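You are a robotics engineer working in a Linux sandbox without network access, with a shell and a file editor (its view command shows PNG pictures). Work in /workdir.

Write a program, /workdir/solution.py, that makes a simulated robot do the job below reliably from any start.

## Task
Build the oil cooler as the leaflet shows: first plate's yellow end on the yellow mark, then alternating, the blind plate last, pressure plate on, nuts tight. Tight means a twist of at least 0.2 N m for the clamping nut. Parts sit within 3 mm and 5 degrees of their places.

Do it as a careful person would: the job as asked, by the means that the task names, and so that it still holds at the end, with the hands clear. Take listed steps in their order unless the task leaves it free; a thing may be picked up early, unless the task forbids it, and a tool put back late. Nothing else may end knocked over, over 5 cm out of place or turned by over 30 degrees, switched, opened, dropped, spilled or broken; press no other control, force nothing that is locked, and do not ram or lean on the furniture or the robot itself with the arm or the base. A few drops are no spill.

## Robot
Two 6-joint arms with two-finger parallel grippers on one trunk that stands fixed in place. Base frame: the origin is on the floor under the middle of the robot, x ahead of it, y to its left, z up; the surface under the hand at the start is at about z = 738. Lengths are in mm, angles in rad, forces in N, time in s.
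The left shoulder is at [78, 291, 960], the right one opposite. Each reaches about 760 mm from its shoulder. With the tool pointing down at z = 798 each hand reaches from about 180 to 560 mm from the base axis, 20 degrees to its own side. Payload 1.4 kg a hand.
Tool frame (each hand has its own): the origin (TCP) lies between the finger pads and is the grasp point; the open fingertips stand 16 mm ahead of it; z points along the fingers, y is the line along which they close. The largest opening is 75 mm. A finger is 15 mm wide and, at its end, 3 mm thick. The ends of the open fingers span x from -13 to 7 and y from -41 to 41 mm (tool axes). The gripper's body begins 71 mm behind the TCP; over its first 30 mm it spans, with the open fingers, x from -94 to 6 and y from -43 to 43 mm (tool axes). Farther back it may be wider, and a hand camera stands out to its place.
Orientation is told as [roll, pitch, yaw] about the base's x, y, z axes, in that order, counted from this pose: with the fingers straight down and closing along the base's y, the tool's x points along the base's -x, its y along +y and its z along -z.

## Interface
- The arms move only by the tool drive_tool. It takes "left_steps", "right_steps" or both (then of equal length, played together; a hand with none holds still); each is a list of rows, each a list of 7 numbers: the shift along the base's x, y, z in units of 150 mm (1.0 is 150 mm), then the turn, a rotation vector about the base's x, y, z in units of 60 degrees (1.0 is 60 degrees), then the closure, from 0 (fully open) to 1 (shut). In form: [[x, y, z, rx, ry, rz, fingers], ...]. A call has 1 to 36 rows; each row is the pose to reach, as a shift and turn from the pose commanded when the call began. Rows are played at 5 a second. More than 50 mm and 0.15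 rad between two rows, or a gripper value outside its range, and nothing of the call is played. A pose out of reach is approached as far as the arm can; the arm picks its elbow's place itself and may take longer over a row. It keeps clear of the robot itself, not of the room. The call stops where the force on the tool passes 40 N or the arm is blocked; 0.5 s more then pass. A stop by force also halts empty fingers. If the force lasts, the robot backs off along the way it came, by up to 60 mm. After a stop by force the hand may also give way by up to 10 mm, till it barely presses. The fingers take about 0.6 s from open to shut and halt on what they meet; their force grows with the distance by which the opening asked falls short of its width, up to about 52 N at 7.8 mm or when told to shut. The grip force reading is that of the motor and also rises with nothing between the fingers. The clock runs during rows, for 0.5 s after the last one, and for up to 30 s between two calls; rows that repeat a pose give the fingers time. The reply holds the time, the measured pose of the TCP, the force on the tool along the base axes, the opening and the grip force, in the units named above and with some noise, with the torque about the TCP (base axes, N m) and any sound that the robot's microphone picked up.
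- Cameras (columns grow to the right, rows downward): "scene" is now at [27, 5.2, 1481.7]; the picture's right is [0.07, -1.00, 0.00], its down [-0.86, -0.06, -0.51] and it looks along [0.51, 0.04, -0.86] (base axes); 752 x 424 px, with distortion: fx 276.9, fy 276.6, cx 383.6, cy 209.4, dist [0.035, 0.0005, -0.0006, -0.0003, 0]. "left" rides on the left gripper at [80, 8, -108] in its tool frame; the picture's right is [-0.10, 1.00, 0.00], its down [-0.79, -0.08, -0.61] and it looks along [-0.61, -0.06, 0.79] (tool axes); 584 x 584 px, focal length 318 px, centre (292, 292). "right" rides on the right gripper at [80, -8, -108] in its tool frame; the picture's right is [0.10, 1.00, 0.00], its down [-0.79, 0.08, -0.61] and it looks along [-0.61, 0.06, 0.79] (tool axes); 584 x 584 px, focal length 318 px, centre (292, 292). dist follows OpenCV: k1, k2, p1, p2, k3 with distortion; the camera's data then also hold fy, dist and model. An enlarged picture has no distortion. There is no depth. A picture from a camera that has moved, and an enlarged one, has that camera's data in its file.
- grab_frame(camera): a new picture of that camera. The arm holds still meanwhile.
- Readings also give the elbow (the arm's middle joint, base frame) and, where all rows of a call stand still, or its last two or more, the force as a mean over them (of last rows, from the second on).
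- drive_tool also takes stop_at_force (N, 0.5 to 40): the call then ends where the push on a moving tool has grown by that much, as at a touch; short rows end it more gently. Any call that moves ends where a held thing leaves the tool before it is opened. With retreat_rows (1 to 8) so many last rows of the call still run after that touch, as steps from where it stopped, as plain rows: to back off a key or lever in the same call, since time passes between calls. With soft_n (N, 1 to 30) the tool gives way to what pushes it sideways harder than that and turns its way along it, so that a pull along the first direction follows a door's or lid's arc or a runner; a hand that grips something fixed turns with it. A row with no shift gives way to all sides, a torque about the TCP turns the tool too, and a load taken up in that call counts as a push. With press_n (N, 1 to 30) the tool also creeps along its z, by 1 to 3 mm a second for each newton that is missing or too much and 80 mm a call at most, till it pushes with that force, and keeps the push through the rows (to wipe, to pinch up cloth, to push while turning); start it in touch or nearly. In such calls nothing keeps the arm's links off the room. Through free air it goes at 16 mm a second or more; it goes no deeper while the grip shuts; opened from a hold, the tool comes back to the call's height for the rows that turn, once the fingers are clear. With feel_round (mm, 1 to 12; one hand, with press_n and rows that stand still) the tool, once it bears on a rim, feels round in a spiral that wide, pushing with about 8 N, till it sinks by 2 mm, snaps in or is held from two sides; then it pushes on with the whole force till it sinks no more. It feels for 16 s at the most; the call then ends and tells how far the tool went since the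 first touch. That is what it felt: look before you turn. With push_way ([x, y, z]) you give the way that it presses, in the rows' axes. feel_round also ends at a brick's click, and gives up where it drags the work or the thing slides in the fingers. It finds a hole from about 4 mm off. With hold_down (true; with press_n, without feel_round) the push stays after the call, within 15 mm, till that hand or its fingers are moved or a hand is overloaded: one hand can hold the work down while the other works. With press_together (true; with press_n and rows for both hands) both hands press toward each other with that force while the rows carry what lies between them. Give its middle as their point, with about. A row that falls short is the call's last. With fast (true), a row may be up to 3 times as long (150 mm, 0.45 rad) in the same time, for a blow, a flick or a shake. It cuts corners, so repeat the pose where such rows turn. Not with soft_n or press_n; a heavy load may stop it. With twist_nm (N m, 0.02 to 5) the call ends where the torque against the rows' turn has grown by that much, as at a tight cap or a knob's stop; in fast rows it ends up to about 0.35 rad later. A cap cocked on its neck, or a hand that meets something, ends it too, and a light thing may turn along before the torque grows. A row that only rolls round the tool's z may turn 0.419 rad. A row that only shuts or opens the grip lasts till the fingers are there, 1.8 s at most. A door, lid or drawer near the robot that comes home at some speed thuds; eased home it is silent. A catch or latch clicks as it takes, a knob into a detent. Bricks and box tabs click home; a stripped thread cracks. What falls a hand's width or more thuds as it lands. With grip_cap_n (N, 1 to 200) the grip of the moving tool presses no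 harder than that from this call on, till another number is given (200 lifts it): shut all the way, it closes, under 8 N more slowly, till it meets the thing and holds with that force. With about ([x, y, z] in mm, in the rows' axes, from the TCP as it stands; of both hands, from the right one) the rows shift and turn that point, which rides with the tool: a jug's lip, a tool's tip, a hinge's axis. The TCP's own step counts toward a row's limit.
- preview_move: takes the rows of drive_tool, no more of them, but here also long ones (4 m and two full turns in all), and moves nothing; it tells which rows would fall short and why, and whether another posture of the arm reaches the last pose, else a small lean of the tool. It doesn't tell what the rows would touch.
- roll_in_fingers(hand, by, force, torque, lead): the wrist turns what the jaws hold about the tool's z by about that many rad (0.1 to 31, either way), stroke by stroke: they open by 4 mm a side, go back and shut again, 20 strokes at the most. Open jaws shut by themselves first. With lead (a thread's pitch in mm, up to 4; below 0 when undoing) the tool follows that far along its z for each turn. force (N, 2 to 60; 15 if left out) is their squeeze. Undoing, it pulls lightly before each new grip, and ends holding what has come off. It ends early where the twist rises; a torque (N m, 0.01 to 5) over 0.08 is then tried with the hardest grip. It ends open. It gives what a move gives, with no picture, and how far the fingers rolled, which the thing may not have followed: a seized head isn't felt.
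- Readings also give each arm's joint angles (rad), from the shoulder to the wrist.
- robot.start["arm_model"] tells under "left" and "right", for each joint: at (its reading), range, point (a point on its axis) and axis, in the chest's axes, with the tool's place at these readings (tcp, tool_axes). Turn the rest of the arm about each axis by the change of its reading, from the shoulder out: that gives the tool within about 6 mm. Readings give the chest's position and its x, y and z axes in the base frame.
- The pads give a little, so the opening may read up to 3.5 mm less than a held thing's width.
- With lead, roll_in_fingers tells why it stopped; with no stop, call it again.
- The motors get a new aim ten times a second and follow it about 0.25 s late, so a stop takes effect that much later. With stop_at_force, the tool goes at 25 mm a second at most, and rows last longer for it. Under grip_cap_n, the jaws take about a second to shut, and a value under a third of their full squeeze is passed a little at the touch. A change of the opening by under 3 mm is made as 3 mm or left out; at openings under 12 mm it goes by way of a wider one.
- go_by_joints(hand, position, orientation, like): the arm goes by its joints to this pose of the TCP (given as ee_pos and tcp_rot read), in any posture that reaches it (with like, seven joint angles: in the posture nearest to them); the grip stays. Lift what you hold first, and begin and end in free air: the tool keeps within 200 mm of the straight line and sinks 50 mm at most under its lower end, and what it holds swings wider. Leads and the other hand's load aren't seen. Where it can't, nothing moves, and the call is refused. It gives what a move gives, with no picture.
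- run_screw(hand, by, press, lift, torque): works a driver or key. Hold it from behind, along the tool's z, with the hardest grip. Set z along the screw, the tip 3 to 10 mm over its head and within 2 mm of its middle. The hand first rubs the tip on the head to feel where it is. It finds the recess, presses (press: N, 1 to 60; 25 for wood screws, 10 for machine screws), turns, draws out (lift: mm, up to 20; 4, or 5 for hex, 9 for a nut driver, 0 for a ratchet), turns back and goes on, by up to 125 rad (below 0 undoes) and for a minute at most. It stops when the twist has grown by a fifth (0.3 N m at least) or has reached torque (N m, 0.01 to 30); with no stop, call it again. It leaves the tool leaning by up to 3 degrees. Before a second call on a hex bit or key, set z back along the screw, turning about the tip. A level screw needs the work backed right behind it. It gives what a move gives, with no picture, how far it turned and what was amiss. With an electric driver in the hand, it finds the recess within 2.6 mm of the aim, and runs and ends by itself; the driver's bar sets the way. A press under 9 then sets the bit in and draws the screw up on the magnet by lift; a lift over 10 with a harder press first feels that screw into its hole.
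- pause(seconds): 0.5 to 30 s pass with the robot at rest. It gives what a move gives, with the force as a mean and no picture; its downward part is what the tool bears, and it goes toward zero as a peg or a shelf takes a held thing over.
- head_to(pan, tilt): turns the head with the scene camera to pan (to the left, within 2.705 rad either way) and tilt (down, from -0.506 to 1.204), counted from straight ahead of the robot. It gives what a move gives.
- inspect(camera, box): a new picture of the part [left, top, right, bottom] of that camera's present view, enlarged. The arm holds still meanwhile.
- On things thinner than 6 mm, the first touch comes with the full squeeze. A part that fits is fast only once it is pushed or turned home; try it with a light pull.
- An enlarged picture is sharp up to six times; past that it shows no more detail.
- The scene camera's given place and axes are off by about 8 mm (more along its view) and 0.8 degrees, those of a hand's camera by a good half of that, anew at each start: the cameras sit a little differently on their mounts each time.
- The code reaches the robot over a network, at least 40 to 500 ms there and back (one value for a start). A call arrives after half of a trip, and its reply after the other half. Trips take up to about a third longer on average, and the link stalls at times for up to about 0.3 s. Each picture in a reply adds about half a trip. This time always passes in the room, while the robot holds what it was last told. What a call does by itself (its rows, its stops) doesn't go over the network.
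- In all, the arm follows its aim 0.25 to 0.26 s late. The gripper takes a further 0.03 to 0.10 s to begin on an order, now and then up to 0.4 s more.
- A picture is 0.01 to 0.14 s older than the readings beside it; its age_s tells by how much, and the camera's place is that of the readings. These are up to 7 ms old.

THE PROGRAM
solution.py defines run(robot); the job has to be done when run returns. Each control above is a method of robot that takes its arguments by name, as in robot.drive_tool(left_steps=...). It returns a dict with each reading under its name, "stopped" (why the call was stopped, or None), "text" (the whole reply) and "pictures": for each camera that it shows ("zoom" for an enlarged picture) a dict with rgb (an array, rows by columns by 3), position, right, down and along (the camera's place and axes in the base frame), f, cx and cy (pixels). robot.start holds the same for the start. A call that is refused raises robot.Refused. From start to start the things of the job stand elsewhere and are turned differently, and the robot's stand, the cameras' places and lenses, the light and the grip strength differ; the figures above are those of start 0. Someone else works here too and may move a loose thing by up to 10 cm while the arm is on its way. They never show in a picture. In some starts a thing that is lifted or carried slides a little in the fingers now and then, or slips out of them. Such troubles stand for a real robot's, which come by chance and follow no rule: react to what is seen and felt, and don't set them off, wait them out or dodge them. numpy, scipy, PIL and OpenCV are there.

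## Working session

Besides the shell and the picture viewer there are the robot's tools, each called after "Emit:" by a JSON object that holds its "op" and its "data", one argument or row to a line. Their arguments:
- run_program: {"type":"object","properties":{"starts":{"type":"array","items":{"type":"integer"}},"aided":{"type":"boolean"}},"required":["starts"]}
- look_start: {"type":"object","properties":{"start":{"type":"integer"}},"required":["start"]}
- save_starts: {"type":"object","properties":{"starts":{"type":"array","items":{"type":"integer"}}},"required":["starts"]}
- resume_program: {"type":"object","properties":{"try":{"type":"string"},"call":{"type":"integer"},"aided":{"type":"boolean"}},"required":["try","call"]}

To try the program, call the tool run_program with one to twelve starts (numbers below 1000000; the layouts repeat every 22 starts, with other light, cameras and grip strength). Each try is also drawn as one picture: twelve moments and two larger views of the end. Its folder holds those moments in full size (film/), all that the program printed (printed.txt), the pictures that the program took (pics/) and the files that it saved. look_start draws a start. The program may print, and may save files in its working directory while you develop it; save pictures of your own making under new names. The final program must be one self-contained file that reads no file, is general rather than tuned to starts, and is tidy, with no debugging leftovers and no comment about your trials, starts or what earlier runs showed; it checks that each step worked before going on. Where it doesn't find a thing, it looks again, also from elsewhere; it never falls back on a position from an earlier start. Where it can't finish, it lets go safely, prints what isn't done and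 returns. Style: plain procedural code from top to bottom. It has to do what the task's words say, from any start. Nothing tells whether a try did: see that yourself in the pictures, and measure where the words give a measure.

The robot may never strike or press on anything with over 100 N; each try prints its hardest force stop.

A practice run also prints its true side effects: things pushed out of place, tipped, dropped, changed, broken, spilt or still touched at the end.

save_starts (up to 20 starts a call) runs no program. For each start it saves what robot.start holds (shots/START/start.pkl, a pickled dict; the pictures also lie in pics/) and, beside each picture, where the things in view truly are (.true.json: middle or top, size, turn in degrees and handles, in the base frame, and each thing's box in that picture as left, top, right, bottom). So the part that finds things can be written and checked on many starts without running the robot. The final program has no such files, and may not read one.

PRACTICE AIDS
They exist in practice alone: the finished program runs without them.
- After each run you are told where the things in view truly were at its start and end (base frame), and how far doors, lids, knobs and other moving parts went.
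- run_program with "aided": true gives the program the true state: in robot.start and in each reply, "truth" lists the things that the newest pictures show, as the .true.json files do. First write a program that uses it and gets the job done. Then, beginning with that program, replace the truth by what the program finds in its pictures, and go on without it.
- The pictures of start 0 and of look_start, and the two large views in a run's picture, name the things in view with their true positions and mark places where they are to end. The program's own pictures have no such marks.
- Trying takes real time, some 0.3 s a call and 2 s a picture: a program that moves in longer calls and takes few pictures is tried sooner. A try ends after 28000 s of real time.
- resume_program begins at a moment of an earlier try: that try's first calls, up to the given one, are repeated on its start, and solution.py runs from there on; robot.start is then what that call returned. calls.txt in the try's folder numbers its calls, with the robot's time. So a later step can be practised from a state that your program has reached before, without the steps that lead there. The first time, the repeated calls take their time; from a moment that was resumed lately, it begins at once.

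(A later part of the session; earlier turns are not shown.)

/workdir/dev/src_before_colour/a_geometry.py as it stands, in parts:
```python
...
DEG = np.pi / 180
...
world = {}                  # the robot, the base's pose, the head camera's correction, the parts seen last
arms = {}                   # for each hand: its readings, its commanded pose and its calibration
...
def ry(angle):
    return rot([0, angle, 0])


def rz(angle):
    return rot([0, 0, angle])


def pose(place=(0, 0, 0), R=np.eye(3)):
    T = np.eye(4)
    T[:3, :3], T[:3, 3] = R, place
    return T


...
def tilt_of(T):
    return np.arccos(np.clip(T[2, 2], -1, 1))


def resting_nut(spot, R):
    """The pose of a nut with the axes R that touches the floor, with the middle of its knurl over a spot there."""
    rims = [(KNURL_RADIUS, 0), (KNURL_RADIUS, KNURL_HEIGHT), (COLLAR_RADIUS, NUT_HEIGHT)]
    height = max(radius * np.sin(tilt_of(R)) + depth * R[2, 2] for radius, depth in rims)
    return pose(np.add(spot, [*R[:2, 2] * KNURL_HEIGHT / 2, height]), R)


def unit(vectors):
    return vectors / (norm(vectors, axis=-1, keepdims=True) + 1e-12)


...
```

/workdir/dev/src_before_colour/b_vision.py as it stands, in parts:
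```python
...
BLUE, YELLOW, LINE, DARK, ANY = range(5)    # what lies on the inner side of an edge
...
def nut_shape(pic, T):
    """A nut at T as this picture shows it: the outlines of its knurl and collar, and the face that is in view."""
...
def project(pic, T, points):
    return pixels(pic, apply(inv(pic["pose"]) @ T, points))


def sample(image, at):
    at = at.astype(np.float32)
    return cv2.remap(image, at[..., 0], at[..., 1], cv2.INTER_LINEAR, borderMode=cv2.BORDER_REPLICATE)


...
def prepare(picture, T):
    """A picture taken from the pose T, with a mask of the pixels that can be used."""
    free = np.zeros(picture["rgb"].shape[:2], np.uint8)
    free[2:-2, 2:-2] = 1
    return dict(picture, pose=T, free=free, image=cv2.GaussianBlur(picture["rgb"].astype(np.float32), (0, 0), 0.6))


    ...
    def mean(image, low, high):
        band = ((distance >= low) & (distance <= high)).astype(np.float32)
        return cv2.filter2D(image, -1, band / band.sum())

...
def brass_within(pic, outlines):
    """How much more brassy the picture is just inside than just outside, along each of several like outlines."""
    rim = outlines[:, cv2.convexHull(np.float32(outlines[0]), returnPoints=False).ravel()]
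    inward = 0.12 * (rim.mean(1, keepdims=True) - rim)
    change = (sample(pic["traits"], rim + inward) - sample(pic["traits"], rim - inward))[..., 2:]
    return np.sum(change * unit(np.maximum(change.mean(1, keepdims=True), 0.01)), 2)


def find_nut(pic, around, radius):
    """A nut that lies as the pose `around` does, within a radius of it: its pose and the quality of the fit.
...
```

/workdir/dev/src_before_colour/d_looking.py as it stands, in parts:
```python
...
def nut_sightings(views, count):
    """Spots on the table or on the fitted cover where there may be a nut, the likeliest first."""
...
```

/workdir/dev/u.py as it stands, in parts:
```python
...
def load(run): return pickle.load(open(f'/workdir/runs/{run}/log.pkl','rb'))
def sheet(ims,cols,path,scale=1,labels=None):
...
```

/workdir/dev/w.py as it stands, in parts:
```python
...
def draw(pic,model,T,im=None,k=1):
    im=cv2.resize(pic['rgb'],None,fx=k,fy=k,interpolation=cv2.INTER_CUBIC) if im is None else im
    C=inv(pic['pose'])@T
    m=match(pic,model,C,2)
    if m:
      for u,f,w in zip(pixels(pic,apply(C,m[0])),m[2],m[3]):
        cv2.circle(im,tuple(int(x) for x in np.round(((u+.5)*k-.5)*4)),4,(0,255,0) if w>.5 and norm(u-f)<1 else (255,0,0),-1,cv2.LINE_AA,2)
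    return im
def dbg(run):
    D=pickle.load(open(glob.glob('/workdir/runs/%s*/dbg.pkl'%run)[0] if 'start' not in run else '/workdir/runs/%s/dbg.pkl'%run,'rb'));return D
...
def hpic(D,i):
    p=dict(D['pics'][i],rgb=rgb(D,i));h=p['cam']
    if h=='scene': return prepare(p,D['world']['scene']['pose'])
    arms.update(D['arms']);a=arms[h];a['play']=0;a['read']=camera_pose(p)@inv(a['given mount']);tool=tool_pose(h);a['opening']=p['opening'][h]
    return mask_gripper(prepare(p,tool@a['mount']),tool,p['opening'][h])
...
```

View /workdir/dev/a.png

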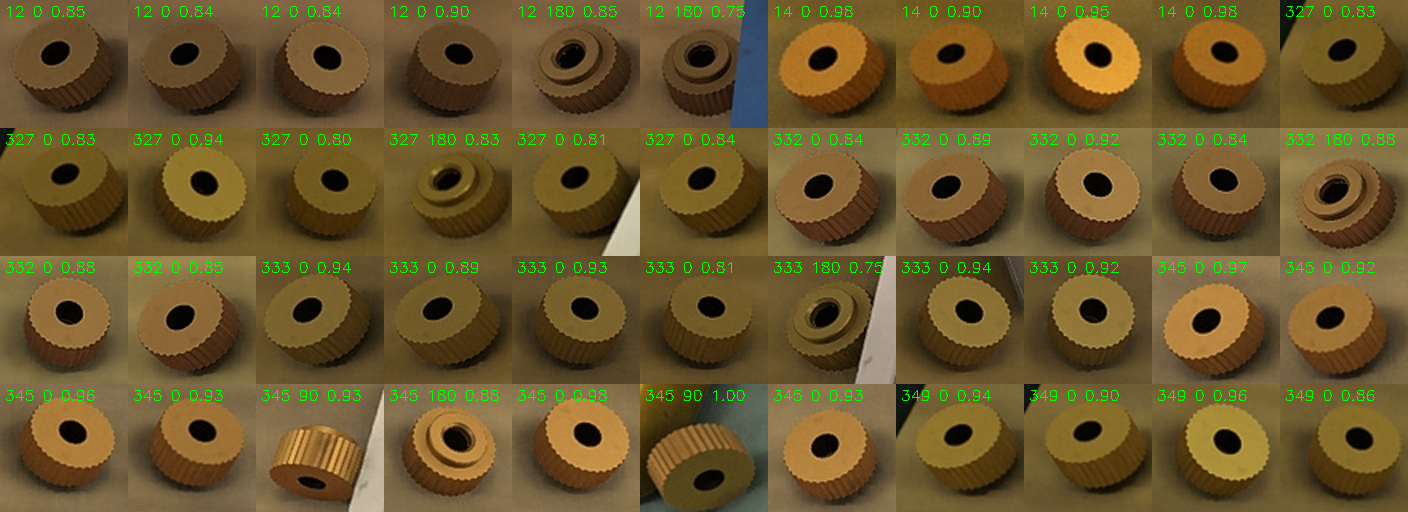

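```bash
cd /workdir/dev && cat nutset.py surveyset.py; ls ../runs | tr '\n' ' '; ls -t | head -30; cat t10[0-3].py
```

```text
# collects survey sightings (picture, spot, truth) from runs
from w import *
import re
def arr(s): return np.array(s.split(),float)
S=[]
for d in sorted(sum([glob.glob('/workdir/runs/%s*'%r) for r in sys.argv[2:]],[])):
    run=d.split('/')[-1]
    try: N=open(d+'/notes.txt').read();D=dbg(run)
    except Exception as e: continue
    seen=[]
    for p,spot,T,q in re.findall(r' p(\d+) \d+s\] sighting \[(.*?)\] \[(.*?)\] ([\d.]+)',N):
        p=int(p);spot=arr(spot);P=D['pics'][p]
        if P['cam']!='scene' or not P['truth']: continue
        pic=hpic(D,p)
        if norm(project(pic,pose(),spot)-[376,212])>100: continue
        nuts=[t for t in P['truth'] if 'clamping nut' in t['name'] and norm(np.array(t['centre'][:2])-spot[:2])<34]
        t=min(nuts,key=lambda t:norm(np.array(t['centre'][:2])-spot[:2])) if nuts else None
        tilt=t['tilt'] if t else None
        if any(norm(spot-s)<15 and tilt==tt for s,tt in seen): continue
        seen.append((spot,tilt))
        S.append(dict(run=run,p=p,P={k:v for k,v in P.items() if k!='truth'},pose=pic['pose'],spot=spot,truth=t,q=float(q)))
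pickle.dump(S,open(sys.argv[1],'wb'))
from collections import Counter
print(Counter(s['truth'] and s['truth']['tilt'] for s in S))
# collects whole surveys (3 scene pictures + hand views) that show a fallen nut
exec(open('w.py').read())
S=[]
for d in sorted(glob.glob('/workdir/runs/03*')):
    run=d.split('/')[-1]
    try: D=dbg(run)
    except Exception as e: continue
    P=D['pics'];W=D['world'];seen=set();i=0
    if 'table' not in W: continue
    while i<len(P)-3:
        if all(p['cam']=='scene' and 700<p['f']<900 for p in P[i:i+3]) and i>3:
            nuts={}
            for p in P[i:i+3]:
                for t in p['truth'] or []:
                    if 'clamping nut' in t['name']: nuts[tuple(t['centre'])]=t['tilt']
            hand=[p['cam'] for p in P[i+3:i+7]]==['left','left','right','right'] and run>='035'
            key=(tuple(sorted((c[0]//8,c[1]//8) for c,t in nuts.items() if t>20)),hand)
            if key not in seen:
                seen.add(key)
                pics=[hpic(D,j) for j in range(i,i+(7 if hand else 3))]
                pics=[dict({k:v for k,v in p.items() if k not in('image','truth')},rgb=P[i+j]['rgb'],free=cv2.imencode('.png',p['free'])[1]) for j,p in enumerate(pics)]
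                cover=any('pressure' in t['name'] and t['centre'][2]>W['base'][2,3] for p in P[i:i+3] for t in p['truth'] or [])
                S.append(dict(run=run,i=i,pics=pics,nuts=nuts,base=W['base'],table=W['table'],cover=cover,clutter=[np.uint8(m) if np.ndim(m)==2 else m for m in W['clutter']]))
            i+=3
        else: i+=1
pickle.dump(S,open('surveys.pkl','wb'))
print(len(S),sum(len(s['pics'])>3 for s in S),sum(t>20 for s in S for t in s['nuts'].values()))
002_start1 003_start1 004_start3 005_start3 006_start25 006_start3 006_start47 007_start1 007_start9 008_start0 008_start1 008_start11 008_start13 008_start14 008_start15 008_start16 008_start19 008_start2 008_start4 008_start5 008_start7 009_start0 009_start5 010_start0 011_start0 012_start0 013_start0 014_start0 015_start0 016_start0 017_start0 018_start0 019_start0 020_start1 020_start2 021_start1 021_start2 022_start1 023_start1 024_start2 024_start7 025_start2 025_start7 026_start3 026_start5 026_start7 026_start8 027_start3 027_start8 028_start4 028_start5 028_start7 028_start8 029_start10 029_start12 029_start5 029_start6 029_start7 029_start9 030_start11 030_start12 030_start13 030_start14 030_start15 030_start16 030_start17 030_start18 030_start19 030_start22 030_start5 030_start6 031_start11 031_start13 031_start15 031_start6 032_start11 032_start12 032_start5 032_start6 033_start13 033_start15 033_start23 033_start24 033_start36 033_start38 033_start39 033_start40 033_start41 033_start44 033_start69 034_start40 034_start45 034_start46 034_start48 034_start50 034_start51 034_start52 034_start53 034_start54 034_start56 034_start61 034_start63 035_start40 035_start50 036_start11 036_start13 036_start15 036_start40 036_start50 036_start51 036_start54 036_start56 036_start63 036_start69 037_start88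 037_start89 037_start90 037_start91 037_start92 037_start93 037_start94 037_start95 037_start96 037_start97 037_start98 037_start99 038_start100 038_start101 038_start102 038_start103 038_start104 038_start105 038_start106 038_start107 038_start88 038_start99 039_start110 039_start112 039_start115 039_start119 039_start120 039_start124 039_start126 039_start99 040_start112 041_start200 041_start201 041_start202 041_start203 041_start204 041_start205 041_start206 041_start207 041_start208 041_start209 041_start210 041_start211 045_start12 045_start14 045_start327 045_start332 045_start333 045_start345 045_start349 046_start204 a.png
t107.py
src_before_colour
t106.py
ed16.py
e19.py
t105.py
t104.py
t103.py
t102.py
ed15.py
e18.py
floors.pkl
t101.py
e17.py
o0.txt
o1.txt
t99.py
ed14.py
src_before_shove
t100.py
slipfail0.pkl
slipfail1.pkl
slipcases0.pkl
slipcases1.pkl
t98.py
w.py
layouts.z
mklay.py
from w import *
fam=dict(shallow=[make_grip((end * 91.7, y, -2), 90 - 90 * end, tilt, lean, 23.6, 7,0, False)
       for end in (1, -1) for y in (17.2, -17.2) for tilt in range(-20, 31, 10) for lean in range(-6, 7, 2)],
 side=[make_grip((x,0,-4),yaw,tilt,lean,58,10,0,False) for x in (-88,-80,-70,-60,60,70,80,88) for yaw in (0,180) for tilt in range(-30,31,10) for lean in range(-10,11,2)],
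 deep=[g for g in GRIPS['plate'] if g['width']<40])
for par in '01':
  cases=pickle.load(open('slipcases%s.pkl'%par,'rb'))
  for i in pickle.load(open('slipfail%s.pkl'%par,'rb')):
    c=cases[i];layout(c['f']);world['parts']=c['parts'];world['top']=c['top'];T=c['T'];B=obstacles();out=[]
    for name,G in fam.items():
        r=sorted([(spare_reach(h,T@g['hold']),k,h) for h in SIDE for k,g in enumerate(G)],reverse=True)
        b=next(((round(s),h[0],G[k]['hold'][:2,3].round().tolist(),G[k]['lean']) for s,k,h in r if s>-40 and is_clear(h,G[k],T,B,3.)),None)
        out.append((name,round(r[0][0]),b))
    print(c['s'],T[:3,3].round(),'d %d tilt %.0f'%(c['d'],tilt_of(T)/DEG),*out)
from w import *
import json,os
ims=[];lab=[];rows=[]
def chroma(c): l=np.log(np.asarray(c,float)+15);return np.stack([l[...,0]-l[...,1],l[...,1]-l[...,2]],-1)
S=sorted([int(s) for s in os.listdir('../shots')],key=lambda s:(s%22,s))
for s in S:
    im=cv2.imread('../shots/%d/pics/000_scene.png'%s)[...,::-1];th=json.load(open('../shots/%d/pics/000_scene.true.json'%s))['things']
    B=[t['box'] for t in th if 'clamping nut' in t['name'] and 'box' in t]
    if not B: continue
    def crop(b,r):
        x,y=(b[0]+b[2])//2,(b[1]+b[3])//2;return im[max(0,y-r):y+r,max(0,x-r):x+r]
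    b=max(B,key=lambda b:np.percentile(crop(b,10).sum(2),10))
    floor=np.median(crop(b,10).reshape(-1,3),0)
    ims.append(cv2.resize(crop(b,14),(112,112),interpolation=cv2.INTER_CUBIC));lab.append('%d'%(s));rows.append((s,*floor,*chroma(floor)))
R=np.array(rows);pickle.dump(R,open('floors.pkl','wb'))
n=int(sys.argv[1]) if len(sys.argv)>1 else 10
sheet(ims,n,'a.png',1 if n<13 else .6,lab)
from w import *
for s in (349,333,14,327,332,12,345):
    D=dbg('045_start%d'%s);last=None;print('==',s)
    for i,(name,k,r) in enumerate(D['calls']):
        if 'truth' not in r: continue
        t=r['truth']
        key='EMPTY' if not t else None
        if key!=last: print(' call',i+1,name,k if name!='drive_tool' else '',key,str(r.get('text'))[:200].replace('\n','|') if key else '')
        last=key
from w import *
D=dbg('045_start12');arms.update(D['arms']);world.update(D['world'])
np.set_printoptions(precision=1)
for t in D['trace']:
    if t['tag']=='follow' and t['hand']=='right' and (795<=t['call']<=824 and t['call']%3==2 or t['call'] in (823,868,1011,1012)):
        q=t['q'];r=as_read('right',q);c=D['calls'][t['call']-1][2]
        R = Rotation.from_euler("xyz", c["right_tcp_rot"]).as_matrix() @ DOWN
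        got=inverse('right',pose(c['right_ee_pos'],R))[0]
        print(t['call'],'want',r[1:4]/DEG,'got',got[1:4]/DEG,'bias',t['bias'][1:4]/DEG,'way',t['way'][1:4],'pos-cmd',c['right_ee_pos']-forward('right',r+t['bias']+FRICTION*t['way'])[:3,3],'pos-want',c['right_ee_pos']-forward('right',r)[:3,3],c['right_ft_force'],c['right_torque'])
print(D['calls'][702][2]['text'][-330:])
```

```bash
cd /workdir/dev && ls -la *.pkl; grep -l "surveys.pkl" *.py; for f in $(grep -l "surveys.pkl" t*.py | tail -1); do cat $f; done; grep -l "nuts.*pkl\|sight.*pkl" t*.py; cat $(grep -l "identify_nut" t*.py | tail -1)
```

```text
-rw-r--r-- 1 agent agent   4008 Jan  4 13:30 bases.pkl
-rw-r--r-- 1 agent agent   3993 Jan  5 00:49 floors.pkl
-rw-r--r-- 1 agent agent   1416 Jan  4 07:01 geo.pkl
-rw-r--r-- 1 agent agent 499196 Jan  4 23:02 slipcases0.pkl
-rw-r--r-- 1 agent agent 415346 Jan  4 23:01 slipcases1.pkl
-rw-r--r-- 1 agent agent     35 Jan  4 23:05 slipfail0.pkl
-rw-r--r-- 1 agent agent     36 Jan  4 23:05 slipfail1.pkl
-rw-r--r-- 1 agent agent  53868 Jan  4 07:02 t1.pkl
-rw-r--r-- 1 agent agent 232776 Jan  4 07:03 t2.pkl
-rw-r--r-- 1 agent agent  29311 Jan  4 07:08 t5.pkl
-rw-r--r-- 1 agent agent    643 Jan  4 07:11 t7.pkl
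-rw-r--r-- 1 agent agent   2066 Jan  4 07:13 t9.pkl
-rw-r--r-- 1 agent agent 268972 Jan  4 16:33 views.pkl
surveyset.py
t87.py
exec(open('w.py').read())
S=pickle.load(open('surveys.pkl','rb'))
def getpic(p):
    q=prepare(dict(p,rgb=np.ascontiguousarray(cv2.imdecode(p['rgb'],1)[...,::-1])),p['pose']);q['free']=cv2.imdecode(p['free'],0);return q
if __name__=='__main__':
  tiles=[]
  for s in S:
    for c,t in s['nuts'].items():
        if t>20:
            k=int(np.argmin([abs(c[1]-s['base'][1,3]-d) for d in (0,340,-340)]));pic=getpic(s['pics'][k])
            u=project(pic,pose(),c);im=cv2.resize(cv2.getRectSubPix(pic['rgb'],(80,80),tuple(map(float,u))),None,fx=2,fy=2)
            cv2.putText(im,s['run'].replace('_start',' ')+' %d'%t,(2,12),0,.45,(255,255,255));tiles.append(im)
  while len(tiles)%8: tiles.append(0*tiles[0])
  cv2.imwrite('a.png',np.vstack([np.hstack(tiles[i:i+8]) for i in range(0,len(tiles),8)])[...,::-1])
  tiles=[];seen=set()
  for s in S:
    st=int(s['run'].split('start')[1])
    if st in seen: continue
    seen.add(st);pic=getpic(s['pics'][2]);im=cv2.resize(pic['rgb'],None,fx=.27,fy=.27,interpolation=cv2.INTER_AREA);cv2.putText(im,'%d (%d)'%(st,st%22),(2,12),0,.45,(255,255,255));tiles.append((st%22,st,im))
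  tiles=[t[2] for t in sorted(tiles,key=lambda t:t[:2])]
  while len(tiles)%7: tiles.append(0*tiles[0])
  cv2.imwrite('b.png',np.vstack([np.hstack(tiles[i:i+7]) for i in range(0,len(tiles),7)])[...,::-1])
t90.py
t91.py
```

```bash
cd /workdir/dev && cat > mkset.py <<'E'
# sightings with labels: from the notes of aided runs, from 045's nut traces, and from sightings in 045's surveys
from w import *
import re
def arr(s): return np.array(s.split(),float)
S=[]
def add(run,D,p,pose_,spot,t): S.append(dict(run=run,p=p,P={k:v for k,v in D['pics'][p].items() if k!='truth'},pose=pose_,spot=spot,truth=t))
for d in sorted(glob.glob('/workdir/runs/03[3-9]*')+glob.glob('/workdir/runs/041_start201')):
    run=d.split('/')[-1]
    try: N=open(d+'/notes.txt').read();D=dbg(run)
    except Exception as e: continue
    seen=[]
    for p,spot,T,q in re.findall(r' p(\d+) \d+s\] sighting \[(.*?)\] \[(.*?)\] ([\d.]+)',N):
        p=int(p);spot=arr(spot);P=D['pics'][p]
        if P['cam']!='scene' or not (P['truth'] or '041' in run): continue
        pic=hpic(D,p)
        if norm(project(pic,pose(),spot)-[376,212])>100: continue
        nuts=[t for t in P['truth'] or [] if 'clamping nut' in t['name'] and norm(np.array(t['centre'][:2])-spot[:2])<34]
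        t=min(nuts,key=lambda t:norm(np.array(t['centre'][:2])-spot[:2])) if nuts else None
        tilt=t['tilt'] if t else None
        if any(norm(spot-s)<15 and tilt==tt for s,tt in seen): continue
        if tilt==0 and sum(tt==0 for _,tt in seen)>=2 and t['centre'][2]<800: continue
        seen.append((spot,tilt));add(run,D,p,pic['pose'],spot,t)
for d in sorted(glob.glob('/workdir/runs/045*')):
    run=d.split('/')[-1];D=dbg(run);seen=set();world.update(D['world']);arms.update(D['arms'])
    for t in D['trace']:
        if t['tag']=='nut' and tuple(t['true']['centre']) not in seen:
            seen.add(tuple(t['true']['centre']));add(run,D,t['pic'],world['scene']['pose'],t['spot'],t['true'])
    G=[t['pic'] for t in D['trace'] if t['tag']=='grid']
    if not G: continue
    sv=[t for t in D['trace'] if t['tag']=='survey' and t['pic']<G[0]][-1]
    world.update(parts=dict(sv['parts'],nut=[]),top=sv['top'],clutter=None)
    views=[(m,hpic(D,sv['first']+i)) for i,m in enumerate(sv['middles'])];done=[]
    for spot,pic in nut_sightings(views,12):
        if any(norm(spot-s)<15 for s in done): continue
        done.append(spot)
        g=min(G,key=lambda g:np.abs((project(dict(D['pics'][g],pose=world['scene']['pose']),pose(),spot)-[376,212])/[376,212]).max())
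        if np.abs((project(dict(D['pics'][g],pose=world['scene']['pose']),pose(),spot)-[376,212])/[376,212]).max()>.9: continue
        if any(norm(np.array(c[:2])-spot[:2])<40 for c in sv['true']): continue
        add(run,D,g,world['scene']['pose'],spot,None)
pickle.dump(S,open('sight.pkl','wb'))
from collections import Counter
print(Counter(s['truth'] and s['truth']['tilt'] for s in S),Counter(s['run'][:3] for s in S))
E
time python mkset.py
```

```text
Counter({None: 441, 0: 73, 180: 9, 90: 8}) Counter({'045': 398, '039': 92, '041': 41})
real	0m16.672s
user	0m15.956s
sys	0m0.905s
```

```bash
cd /workdir/dev && ls ../runs/*/dbg.pkl | wc -l; cat > t108.py <<'E'
from w import *
cv2.setNumThreads(1)
S=pickle.load(open('sight.pkl','rb'))
def getpic(s): return prepare(dict(s['P'],rgb=np.ascontiguousarray(cv2.imdecode(s['P']['rgb'],1)[...,::-1])),s['pose'])
if __name__=='__main__':
  k=int(sys.argv[1]);out={}
  for i,s in enumerate(S):
    if i%2!=k: continue
    pic=getpic(s)
    out[i]=[find_nut(pic, resting_nut(s['spot'], rz(yaw * DEG) @ ry(tilt * DEG)), 12) for tilt in (180, 0, 90, 20, 160, 45, 135, 68, 112) for yaw in range(0, 360, 20 if tilt % 180 else 360)]
  pickle.dump(out,open('fits%d.pkl'%k,'wb'))
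E
export OMP_NUM_THREADS=1 OPENBLAS_NUM_THREADS=1; time (python t108.py 0 & python t108.py 1; wait)
```

```text
49
Still running in the background as job /tmp/bash_jobs.1000/8b74afb4a20c (pid 7566).
```

```bash
cd /workdir/dev && cat > t109.py <<'E'
from t108 import *
F={**pickle.load(open('fits0.pkl','rb')),**pickle.load(open('fits1.pkl','rb'))}
def feats(pic,T,q):
    edges=nut_shape(pic,T)['edges'];at=project(pic,T,edges[None,:,:3])
    old=(brass_within(pic,at)>0.03).mean()
    c, s = unit(project(pic, T, edges[:, :3] + edges[:, 3:6]) - at[0]).T
    on=sample(pic['traits'],at)[0];al=on[:,0]*(s*s-c*c)-on[:,1]*2*c*s
    rim=at[:, cv2.convexHull(np.float32(at[0]), returnPoints=False).ravel()];inw=0.12*(rim.mean(1,keepdims=True)-rim)
    a,b=sample(pic['image'],rim+inw)[0],sample(pic['image'],rim-inw)[0]
    warm=a[:,2]<0.75*a[:,0]
    la,lb=np.log(a+15),np.log(b+15)
    ch=(a[:,0]-a[:,2])/(a[:,0]+a[:,2]+10);chb=(b[:,0]-b[:,2])/(b[:,0]+b[:,2]+10)
    bore=edges[edges[:,6]==DARK,:3];dark=1
    if len(bore):
        m=bore.mean(0);i,o=[sample(pic['image'],project(pic,T,m+k*(bore-m))[None])[0,:,0].mean() for k in (.4,1.6)];dark=(i+3)/(o+3)
    return q,old,al.mean(),warm.mean(),(ch>chb-0.03).mean(),dark,(al>0.1).mean(),(ch>chb-0.08).mean(),tilt_of(T)/DEG
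if __name__=='__main__':
  R=[]
  for i,s in enumerate(S):
    pic=getpic(s);find_nut(pic,resting_nut(s['spot'],np.eye(3)),1)
    R.append(np.array([feats(pic,T,q) if q>.3 else [q]+[0]*8 for T,q in F[i]]))
  pickle.dump(R,open('feats.pkl','wb'))
E
export OMP_NUM_THREADS=1; time python t109.py
cat > t110.py <<'E'
from t109 import *
R=pickle.load(open('feats.pkl','rb'))
def tile(i,j):
    s=S[i];pic=getpic(s);T=F[i][j][0];u=project(pic,T,[0,0,-8])
    im=draw(pic,nut_shape(pic,T),T,k=2) if DRAW else cv2.resize(pic['rgb'],None,fx=2,fy=2)
    return cv2.getRectSubPix(im,(140,140),tuple(map(float,2*u)))
DRAW=0
if __name__=='__main__':
  sc=eval('lambda f:'+sys.argv[1])
  best=[(sc(r.T).max(),i,int(sc(r.T).argmax())) for i,r in enumerate(R)]
  neg=sorted([b for b in best if not S[b[1]]['truth']],reverse=True)[:30];pos=sorted([b for b in best if S[b[1]]['truth']])[:20]
  for v,i,j in neg+pos: print(i,S[i]['run'],S[i]['truth'] and S[i]['truth']['tilt'],'%.2f'%v,R[i][j])
  sheet([tile(i,j) for _,i,j in neg+pos],10,'a.png',1,['%d %.2f %d'%(i,v,R[i][j][-1]) for v,i,j in neg+pos])
E
python t110.py 'f[0]*f[3]'
```

```text
194 045_start14 None 0.99 [0.99 1.   0.63 1.   1.   0.05 1.   1.   0.1 ]
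193 045_start14 None 0.97 [0.97 1.   0.67 1.   1.   0.04 1.   1.   0.28]
471 045_start349 None 0.96 [0.96 1.   0.6  1.   1.   0.05 1.   1.   0.14]
107 041_start201 None 0.95 [0.95 1.   0.54 1.   1.   0.05 0.98 1.   0.33]
94 041_start201 None 0.95 [0.95 1.   0.55 1.   1.   0.05 0.99 1.   0.51]
92 041_start201 None 0.94 [0.94 1.   0.54 1.   1.   0.05 0.98 1.   0.48]
117 041_start201 None 0.94 [0.97 0.84 0.58 0.98 1.   0.31 0.98 1.   0.13]
93 041_start201 None 0.93 [0.93 1.   0.53 1.   1.   0.06 0.99 1.   0.31]
191 045_start14 None 0.92 [0.92 1.   0.57 1.   1.   0.07 1.   1.   0.32]
469 045_start349 None 0.90 [0.9  1.   0.58 1.   1.   0.07 1.   1.   0.27]
95 041_start201 None 0.89 [0.89 1.   0.48 1.   1.   0.06 0.91 1.   0.59]
192 045_start14 None 0.89 [  0.89   1.     0.59   1.     1.     0.06   1.     1.   179.93]
470 045_start349 None 0.88 [  0.88   1.     0.58   1.     1.     0.09   1.     1.   179.71]
472 045_start349 None 0.87 [0.87 1.   0.56 1.   1.   0.05 1.   1.   0.32]
8 039_start112 None 0.80 [ 0.8   0.68  0.49  1.    0.88  1.    0.76  1.   67.81]
7 039_start112 None 0.80 [ 0.8   0.67  0.49  1.    0.91  1.    0.76  1.   68.36]
22 039_start112 None 0.77 [ 0.77  0.66  0.43  1.    0.78  1.    0.79  1.   69.71]
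9 039_start112 None 0.75 [ 0.75  0.55  0.47  1.    0.88  1.    0.76  1.   67.96]
106 041_start201 None 0.75 [0.94 0.91 0.59 0.8  1.   0.32 0.97 1.   0.51]
57 039_start120 None 0.68 [  0.68   0.59   0.26   1.     0.97   1.     0.64   1.   110.97]
217 045_start14 None 0.67 [ 0.67  0.8   0.21  1.    0.95  1.    0.61  0.95 70.56]
222 045_start14 None 0.66 [ 0.66  0.79  0.21  1.    0.93  1.    0.61  0.93 70.48]
10 039_start112 None 0.66 [ 0.74  0.5   0.39  0.89  0.75  1.    0.78  1.   69.94]
284 045_start327 None 0.65 [  0.65   0.64   0.28   1.     1.     1.     0.57   1.   108.61]
499 045_start349 None 0.65 [  0.65   0.54   0.24   1.     0.95   1.     0.55   1.   109.29]
272 045_start327 None 0.65 [  0.65   0.62   0.28   1.     0.97   1.     0.55   1.   108.51]
52 039_start120 None 0.64 [  0.64   0.6    0.24   1.     1.     1.     0.6    1.   110.83]
23 039_start112 None 0.64 [  0.64   0.57   0.32   1.     1.     1.     0.62   1.   112.13]
53 039_start120 None 0.64 [  0.64   0.56   0.24   1.     0.97   1.     0.63   1.   111.03]
520 045_start349 None 0.63 [  0.63   0.57   0.2    1.     0.97   1.     0.55   1.   109.19]
373 045_start333 180 0.55 [  0.74   0.76   0.43   0.74   1.     0.06   0.81   1.   179.81]
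138 045_start12 180 0.59 [  0.77   0.84   0.47   0.77   1.     0.07   0.86   1.   178.94]
80 039_start126 90 0.69 [ 0.69  1.    0.37  1.    1.    1.    0.79  1.   90.36]
32 039_start119 0 0.74 [0.89 1.   0.6  0.83 1.   0.05 0.99 1.   0.44]
27 039_start115 0 0.80 [0.88 0.96 0.54 0.91 0.98 0.06 0.92 0.98 0.31]
252 045_start327 180 0.81 [  0.81   1.     0.54   1.     1.     0.1    0.99   1.   179.99]
251 045_start327 0 0.82 [0.82 1.   0.51 1.   1.   0.06 0.95 1.   0.86]
253 045_start327 0 0.82 [0.82 1.   0.57 1.   1.   0.06 1.   1.   0.85]
372 045_start333 0 0.82 [0.82 1.   0.48 1.   1.   0.06 0.9  1.   0.59]
249 045_start327 0 0.83 [0.83 1.   0.55 1.   1.   0.06 0.98 1.   0.65]
36 039_start119 180 0.84 [  0.84   1.     0.56   1.     1.     0.11   1.     1.   179.97]
134 045_start12 0 0.84 [0.84 1.   0.52 1.   1.   0.06 0.95 1.   0.89]
248 045_start327 0 0.84 [0.84 1.   0.54 1.   1.   0.06 0.95 1.   0.34]
33 039_start119 180 0.85 [  0.85   1.     0.59   1.     1.     0.08   1.     1.   179.98]
137 045_start12 180 0.85 [  0.85   1.     0.54   1.     1.     0.06   0.98   1.   179.92]
314 045_start332 0 0.85 [0.85 1.   0.5  1.   1.   0.06 0.99 1.   0.57]
254 045_start327 0 0.85 [0.85 1.   0.53 1.   1.   0.05 0.92 1.   0.06]
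31 039_start119 0 0.85 [0.85 1.   0.57 1.   1.   0.07 1.   1.   0.61]
317 045_start332 0 0.86 [0.86 1.   0.49 1.   1.   0.05 0.9  1.   0.11]
133 045_start12 0 0.86 [0.86 1.   0.52 1.   1.   0.06 0.95 1.   0.55]
real	0m57.973s
user	0m53.974s
sys	0m2.200s
```

View /workdir/dev/a.png

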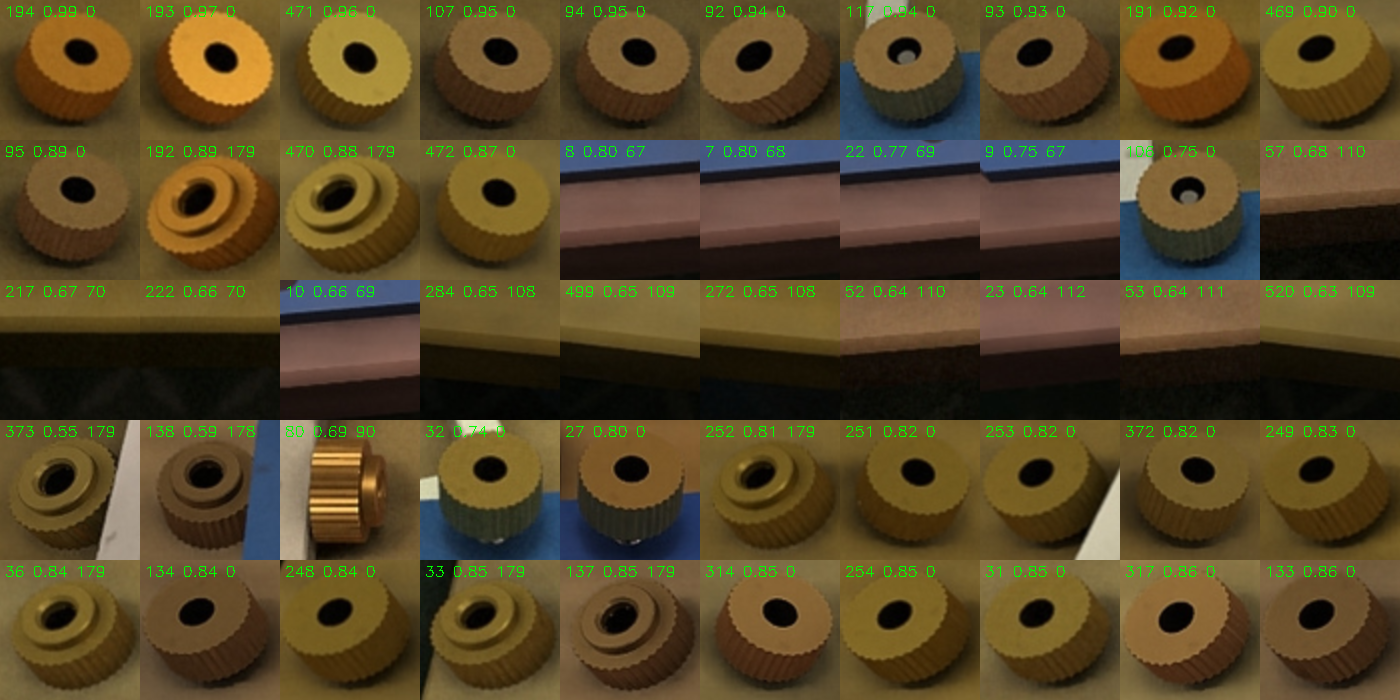

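```bash
cd /workdir/dev && python - <<'E'
import pickle
S=pickle.load(open('sight.pkl','rb'))
for i in (194,193,471,107,94,92,117,93,191,469,95,472,106): S[i]['truth']=dict(tilt=0)
for i in (192,470): S[i]['truth']=dict(tilt=180)
pickle.dump(S,open('sight.pkl','wb'))
E
python t110.py 'f[0]*f[1]' | awk 'NR<=14||(NR>30&&NR<=40)'
```

```text
174 045_start12 None 0.66 [ 0.85  0.78  0.45  0.56  0.78  1.    0.82  0.83 46.1 ]
73 039_start126 None 0.66 [ 0.86  0.77  0.46  0.56  0.77  1.    0.82  0.82 45.06]
232 045_start14 None 0.65 [ 0.87  0.75  0.39  0.53  0.75  1.    0.8   0.78 47.49]
295 045_start327 None 0.63 [ 0.82  0.77  0.44  0.46  0.77  1.    0.84  0.82 46.36]
439 045_start345 None 0.63 [ 0.81  0.78  0.45  0.49  0.78  1.    0.82  0.83 46.67]
353 045_start332 None 0.63 [ 0.84  0.75  0.52  0.6   0.75  1.    0.85  0.8  45.12]
506 045_start349 None 0.62 [ 0.81  0.77  0.44  0.44  0.77  1.    0.81  0.79 46.06]
390 045_start333 None 0.62 [ 0.81  0.76  0.49  0.5   0.76  1.    0.84  0.79 45.92]
96 041_start201 None 0.61 [ 0.81  0.76  0.45  0.46  0.76  1.    0.82  0.83 46.26]
403 045_start333 None 0.58 [ 0.75  0.78  0.4   0.    0.8   1.    0.76  0.85 46.2 ]
446 045_start345 None 0.56 [ 0.76  0.73  0.41  0.02  0.78  1.    0.79  0.85 46.43]
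283 045_start327 None 0.56 [ 0.68  0.82  0.28  0.82  0.9   1.    0.57  1.   70.58]
8 039_start112 None 0.55 [ 0.8   0.68  0.49  1.    0.88  1.    0.76  1.   67.81]
7 039_start112 None 0.54 [ 0.8   0.67  0.49  1.    0.91  1.    0.76  1.   68.36]
373 045_start333 180 0.56 [  0.74   0.76   0.43   0.74   1.     0.06   0.81   1.   179.81]
138 045_start12 180 0.65 [  0.75   0.87   0.47   0.78   1.     0.07   0.86   1.   179.87]
80 039_start126 90 0.69 [ 0.69  1.    0.37  1.    1.    1.    0.79  1.   90.36]
427 045_start345 90 0.78 [ 0.98  0.8   0.62  1.    0.71  0.14  1.    0.84 90.35]
252 045_start327 180 0.81 [  0.81   1.     0.54   1.     1.     0.1    0.99   1.   179.99]
251 045_start327 0 0.82 [0.82 1.   0.51 1.   1.   0.06 0.95 1.   0.86]
253 045_start327 0 0.82 [0.82 1.   0.57 1.   1.   0.06 1.   1.   0.85]
372 045_start333 0 0.82 [0.82 1.   0.48 1.   1.   0.06 0.9  1.   0.59]
249 045_start327 0 0.83 [0.83 1.   0.55 1.   1.   0.06 0.98 1.   0.65]
67 039_start126 0 0.84 [0.86 0.98 0.53 1.   1.   0.06 0.93 1.   0.2 ]
```

View /workdir/dev/a.png

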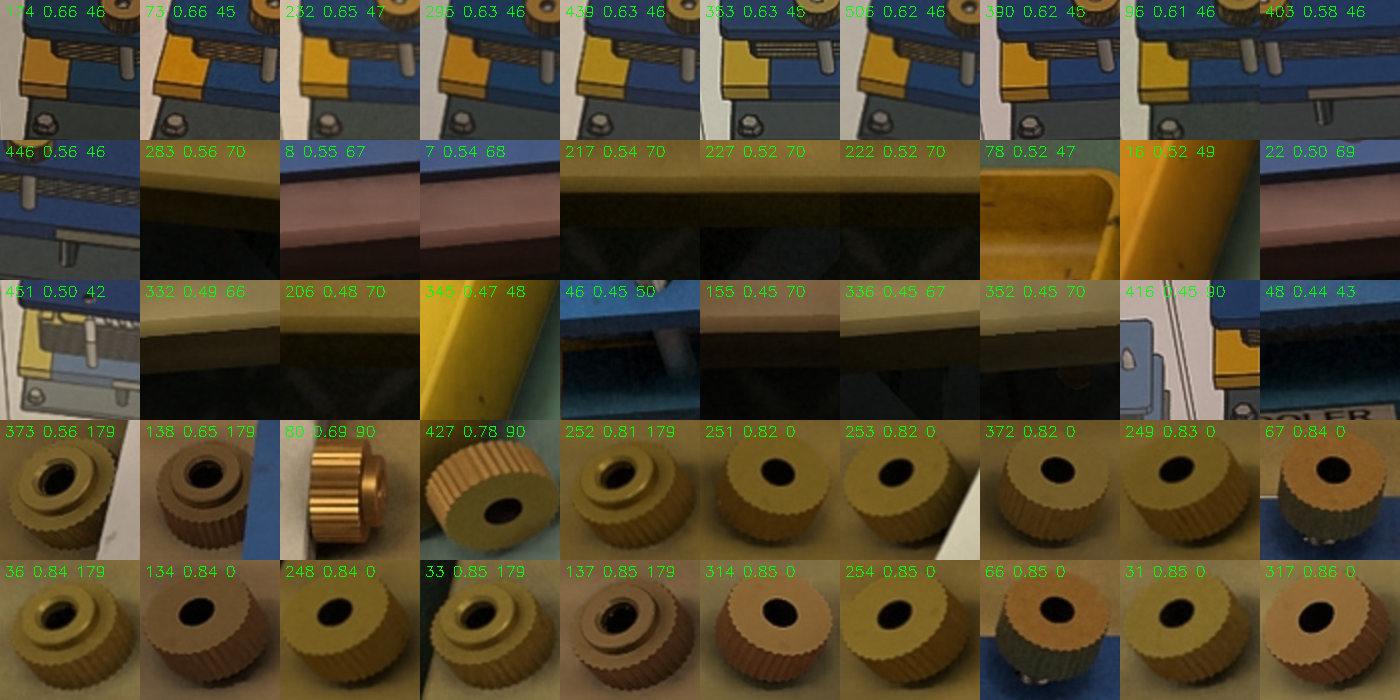

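```bash
cd /workdir/dev && python t110.py 'f[0]*np.maximum(f[1]*f[3],(1-f[5])*(f[3]>0.5))' | awk 'NR<=14||(NR>30&&NR<=40)'
```

```text
8 039_start112 None 0.55 [ 0.8   0.68  0.49  1.    0.88  1.    0.76  1.   67.81]
7 039_start112 None 0.54 [ 0.8   0.67  0.49  1.    0.91  1.    0.76  1.   68.36]
217 045_start14 None 0.54 [ 0.67  0.8   0.21  1.    0.95  1.    0.61  0.95 70.56]
222 045_start14 None 0.52 [ 0.66  0.79  0.21  1.    0.93  1.    0.61  0.93 70.48]
78 039_start126 None 0.52 [ 0.55  0.95  0.35  1.    0.97  1.    0.69  1.   47.97]
16 039_start112 None 0.52 [ 0.56  0.93  0.33  1.    1.    1.    0.57  1.   49.44]
22 039_start112 None 0.50 [ 0.77  0.66  0.43  1.    0.78  1.    0.79  1.   69.71]
206 045_start14 None 0.48 [ 0.59  0.8   0.23  1.    0.88  1.    0.6   0.98 70.62]
345 045_start332 None 0.47 [ 0.54  0.88  0.31  1.    0.97  1.    0.61  1.   48.05]
283 045_start327 None 0.46 [ 0.68  0.82  0.28  0.82  0.9   1.    0.57  1.   70.58]
229 045_start14 None 0.44 [ 0.58  0.76  0.18  1.    0.95  1.    0.54  1.   69.47]
155 045_start12 None 0.44 [ 0.62  0.72  0.32  0.97  0.97  1.    0.65  1.   70.98]
212 045_start14 None 0.43 [ 0.6   0.72  0.2   1.    0.88  1.    0.54  1.   70.52]
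164 045_start12 None 0.43 [ 0.51  0.85  0.33  1.    0.93  1.    0.72  1.   44.82]
80 039_start126 90 0.69 [ 0.69  1.    0.37  1.    1.    1.    0.79  1.   90.36]
373 045_start333 180 0.69 [  0.74   0.76   0.43   0.74   1.     0.06   0.81   1.   179.81]
106 041_start201 0 0.70 [0.94 0.96 0.58 0.78 1.   0.32 0.95 1.   0.52]
138 045_start12 180 0.71 [  0.77   0.84   0.47   0.77   1.     0.07   0.86   1.   178.94]
252 045_start327 180 0.81 [  0.81   1.     0.54   1.     1.     0.1    0.99   1.   179.99]
117 041_start201 0 0.82 [0.98 0.89 0.59 0.93 1.   0.31 0.99 1.   0.23]
251 045_start327 0 0.82 [0.82 1.   0.51 1.   1.   0.06 0.95 1.   0.86]
253 045_start327 0 0.82 [0.82 1.   0.57 1.   1.   0.06 1.   1.   0.85]
372 045_start333 0 0.82 [0.82 1.   0.48 1.   1.   0.06 0.9  1.   0.59]
27 039_start115 0 0.83 [0.88 0.96 0.54 0.91 0.98 0.06 0.92 0.98 0.31]
```

```bash
cd /workdir/dev && python t110.py 'f[0]*np.where(f[5]==1,f[1]**2,np.maximum(f[1],1-f[5]))' | awk 'NR<=10||(NR>30&&NR<=36)';  python t110.py 'f[0]*np.maximum(f[1]**2,(1-f[5])*(f[1]>.6))' | awk 'NR<=6||(NR>30&&NR<=38)'
```

```text
174 045_start12 None 0.52 [ 0.85  0.78  0.45  0.56  0.78  1.    0.82  0.83 46.1 ]
73 039_start126 None 0.51 [ 0.86  0.77  0.46  0.56  0.77  1.    0.82  0.82 45.06]
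439 045_start345 None 0.49 [ 0.81  0.78  0.45  0.49  0.78  1.    0.82  0.83 46.67]
78 039_start126 None 0.49 [ 0.55  0.95  0.35  1.    0.97  1.    0.69  1.   47.97]
232 045_start14 None 0.49 [ 0.87  0.75  0.39  0.53  0.75  1.    0.8   0.78 47.49]
295 045_start327 None 0.49 [ 0.82  0.77  0.44  0.46  0.77  1.    0.84  0.82 46.36]
16 039_start112 None 0.48 [ 0.56  0.93  0.33  1.    1.    1.    0.57  1.   49.44]
506 045_start349 None 0.48 [ 0.81  0.77  0.44  0.44  0.77  1.    0.81  0.79 46.06]
390 045_start333 None 0.47 [ 0.81  0.76  0.49  0.5   0.76  1.    0.84  0.79 45.92]
353 045_start332 None 0.47 [ 0.84  0.75  0.52  0.6   0.75  1.    0.85  0.8  45.12]
80 039_start126 90 0.69 [ 0.69  1.    0.37  1.    1.    1.    0.79  1.   90.36]
373 045_start333 180 0.69 [  0.74   0.76   0.43   0.74   1.     0.06   0.81   1.   179.81]
138 045_start12 180 0.71 [  0.77   0.84   0.47   0.77   1.     0.07   0.86   1.   178.94]
252 045_start327 180 0.81 [  0.81   1.     0.54   1.     1.     0.1    0.99   1.   179.99]
251 045_start327 0 0.82 [0.82 1.   0.51 1.   1.   0.06 0.95 1.   0.86]
253 045_start327 0 0.82 [0.82 1.   0.57 1.   1.   0.06 1.   1.   0.85]
174 045_start12 None 0.52 [ 0.85  0.78  0.45  0.56  0.78  1.    0.82  0.83 46.1 ]
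73 039_start126 None 0.51 [ 0.86  0.77  0.46  0.56  0.77  1.    0.82  0.82 45.06]
439 045_start345 None 0.49 [ 0.81  0.78  0.45  0.49  0.78  1.    0.82  0.83 46.67]
78 039_start126 None 0.49 [ 0.55  0.95  0.35  1.    0.97  1.    0.69  1.   47.97]
232 045_start14 None 0.49 [ 0.87  0.75  0.39  0.53  0.75  1.    0.8   0.78 47.49]
295 045_start327 None 0.49 [ 0.82  0.77  0.44  0.46  0.77  1.    0.84  0.82 46.36]
80 039_start126 90 0.69 [ 0.69  1.    0.37  1.    1.    1.    0.79  1.   90.36]
373 045_start333 180 0.69 [  0.74   0.76   0.43   0.74   1.     0.06   0.81   1.   179.81]
138 045_start12 180 0.71 [  0.77   0.84   0.47   0.77   1.     0.07   0.86   1.   178.94]
117 041_start201 0 0.78 [0.98 0.89 0.59 0.93 1.   0.31 0.99 1.   0.23]
252 045_start327 180 0.81 [  0.81   1.     0.54   1.     1.     0.1    0.99   1.   179.99]
67 039_start126 0 0.82 [0.86 0.98 0.53 1.   1.   0.06 0.93 1.   0.2 ]
251 045_start327 0 0.82 [0.82 1.   0.51 1.   1.   0.06 0.95 1.   0.86]
253 045_start327 0 0.82 [0.82 1.   0.57 1.   1.   0.06 1.   1.   0.85]
```

```bash
cd /workdir/dev && cat > t111.py <<'E'
from t109 import *
R=pickle.load(open('feats.pkl','rb'))
sc=lambda f:f[0]*np.where(f[5]==1,f[1]**2,np.maximum(f[1],1-f[5]))*(f[0]>.3)
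rows=[]
for i,(s,r) in enumerate(zip(S,R)):
    if not s['truth']: continue
    v=sc(r.T);ok=np.abs(r[:,-1]-s['truth']['tilt'])<15
    j=next((j for j in range(len(v)) if v[j]>.88),v.argmax())
    rows.append((v[ok].max()-v[~ok].max(),i,s['truth']['tilt'],r[j,-1],v[ok].max(),v[~ok].max(),r[~ok][v[~ok].argmax(),-1],v[0],v[1]))
rows=np.array(sorted(rows));print(rows[:10]);print(rows[np.abs(rows[:,2]-rows[:,3])>3])
E
python t111.py
```

```text
[[  0.03 470.   180.   179.71   0.88   0.84   0.5    0.88   0.83]
 [  0.05 252.   180.   179.99   0.81   0.76   0.37   0.81   0.76]
 [  0.07 192.   180.   179.93   0.89   0.81   0.84   0.89   0.81]
 [  0.08 425.   180.   179.53   0.9    0.81   0.47   0.88   0.8 ]
 [  0.08  33.   180.   179.98   0.85   0.77   0.09   0.85   0.73]
 [  0.09  69.   180.   179.79   0.86   0.78   0.24   0.86   0.78]
 [  0.09 137.   180.   179.92   0.85   0.76   0.25   0.85   0.76]
 [  0.09  36.   180.   179.97   0.84   0.75   1.47   0.84   0.72]
 [  0.11 315.   180.   179.87   0.86   0.76   0.28   0.86   0.76]
 [  0.13 373.   180.   179.81   0.69   0.56  16.35   0.69   0.52]]
[]
```

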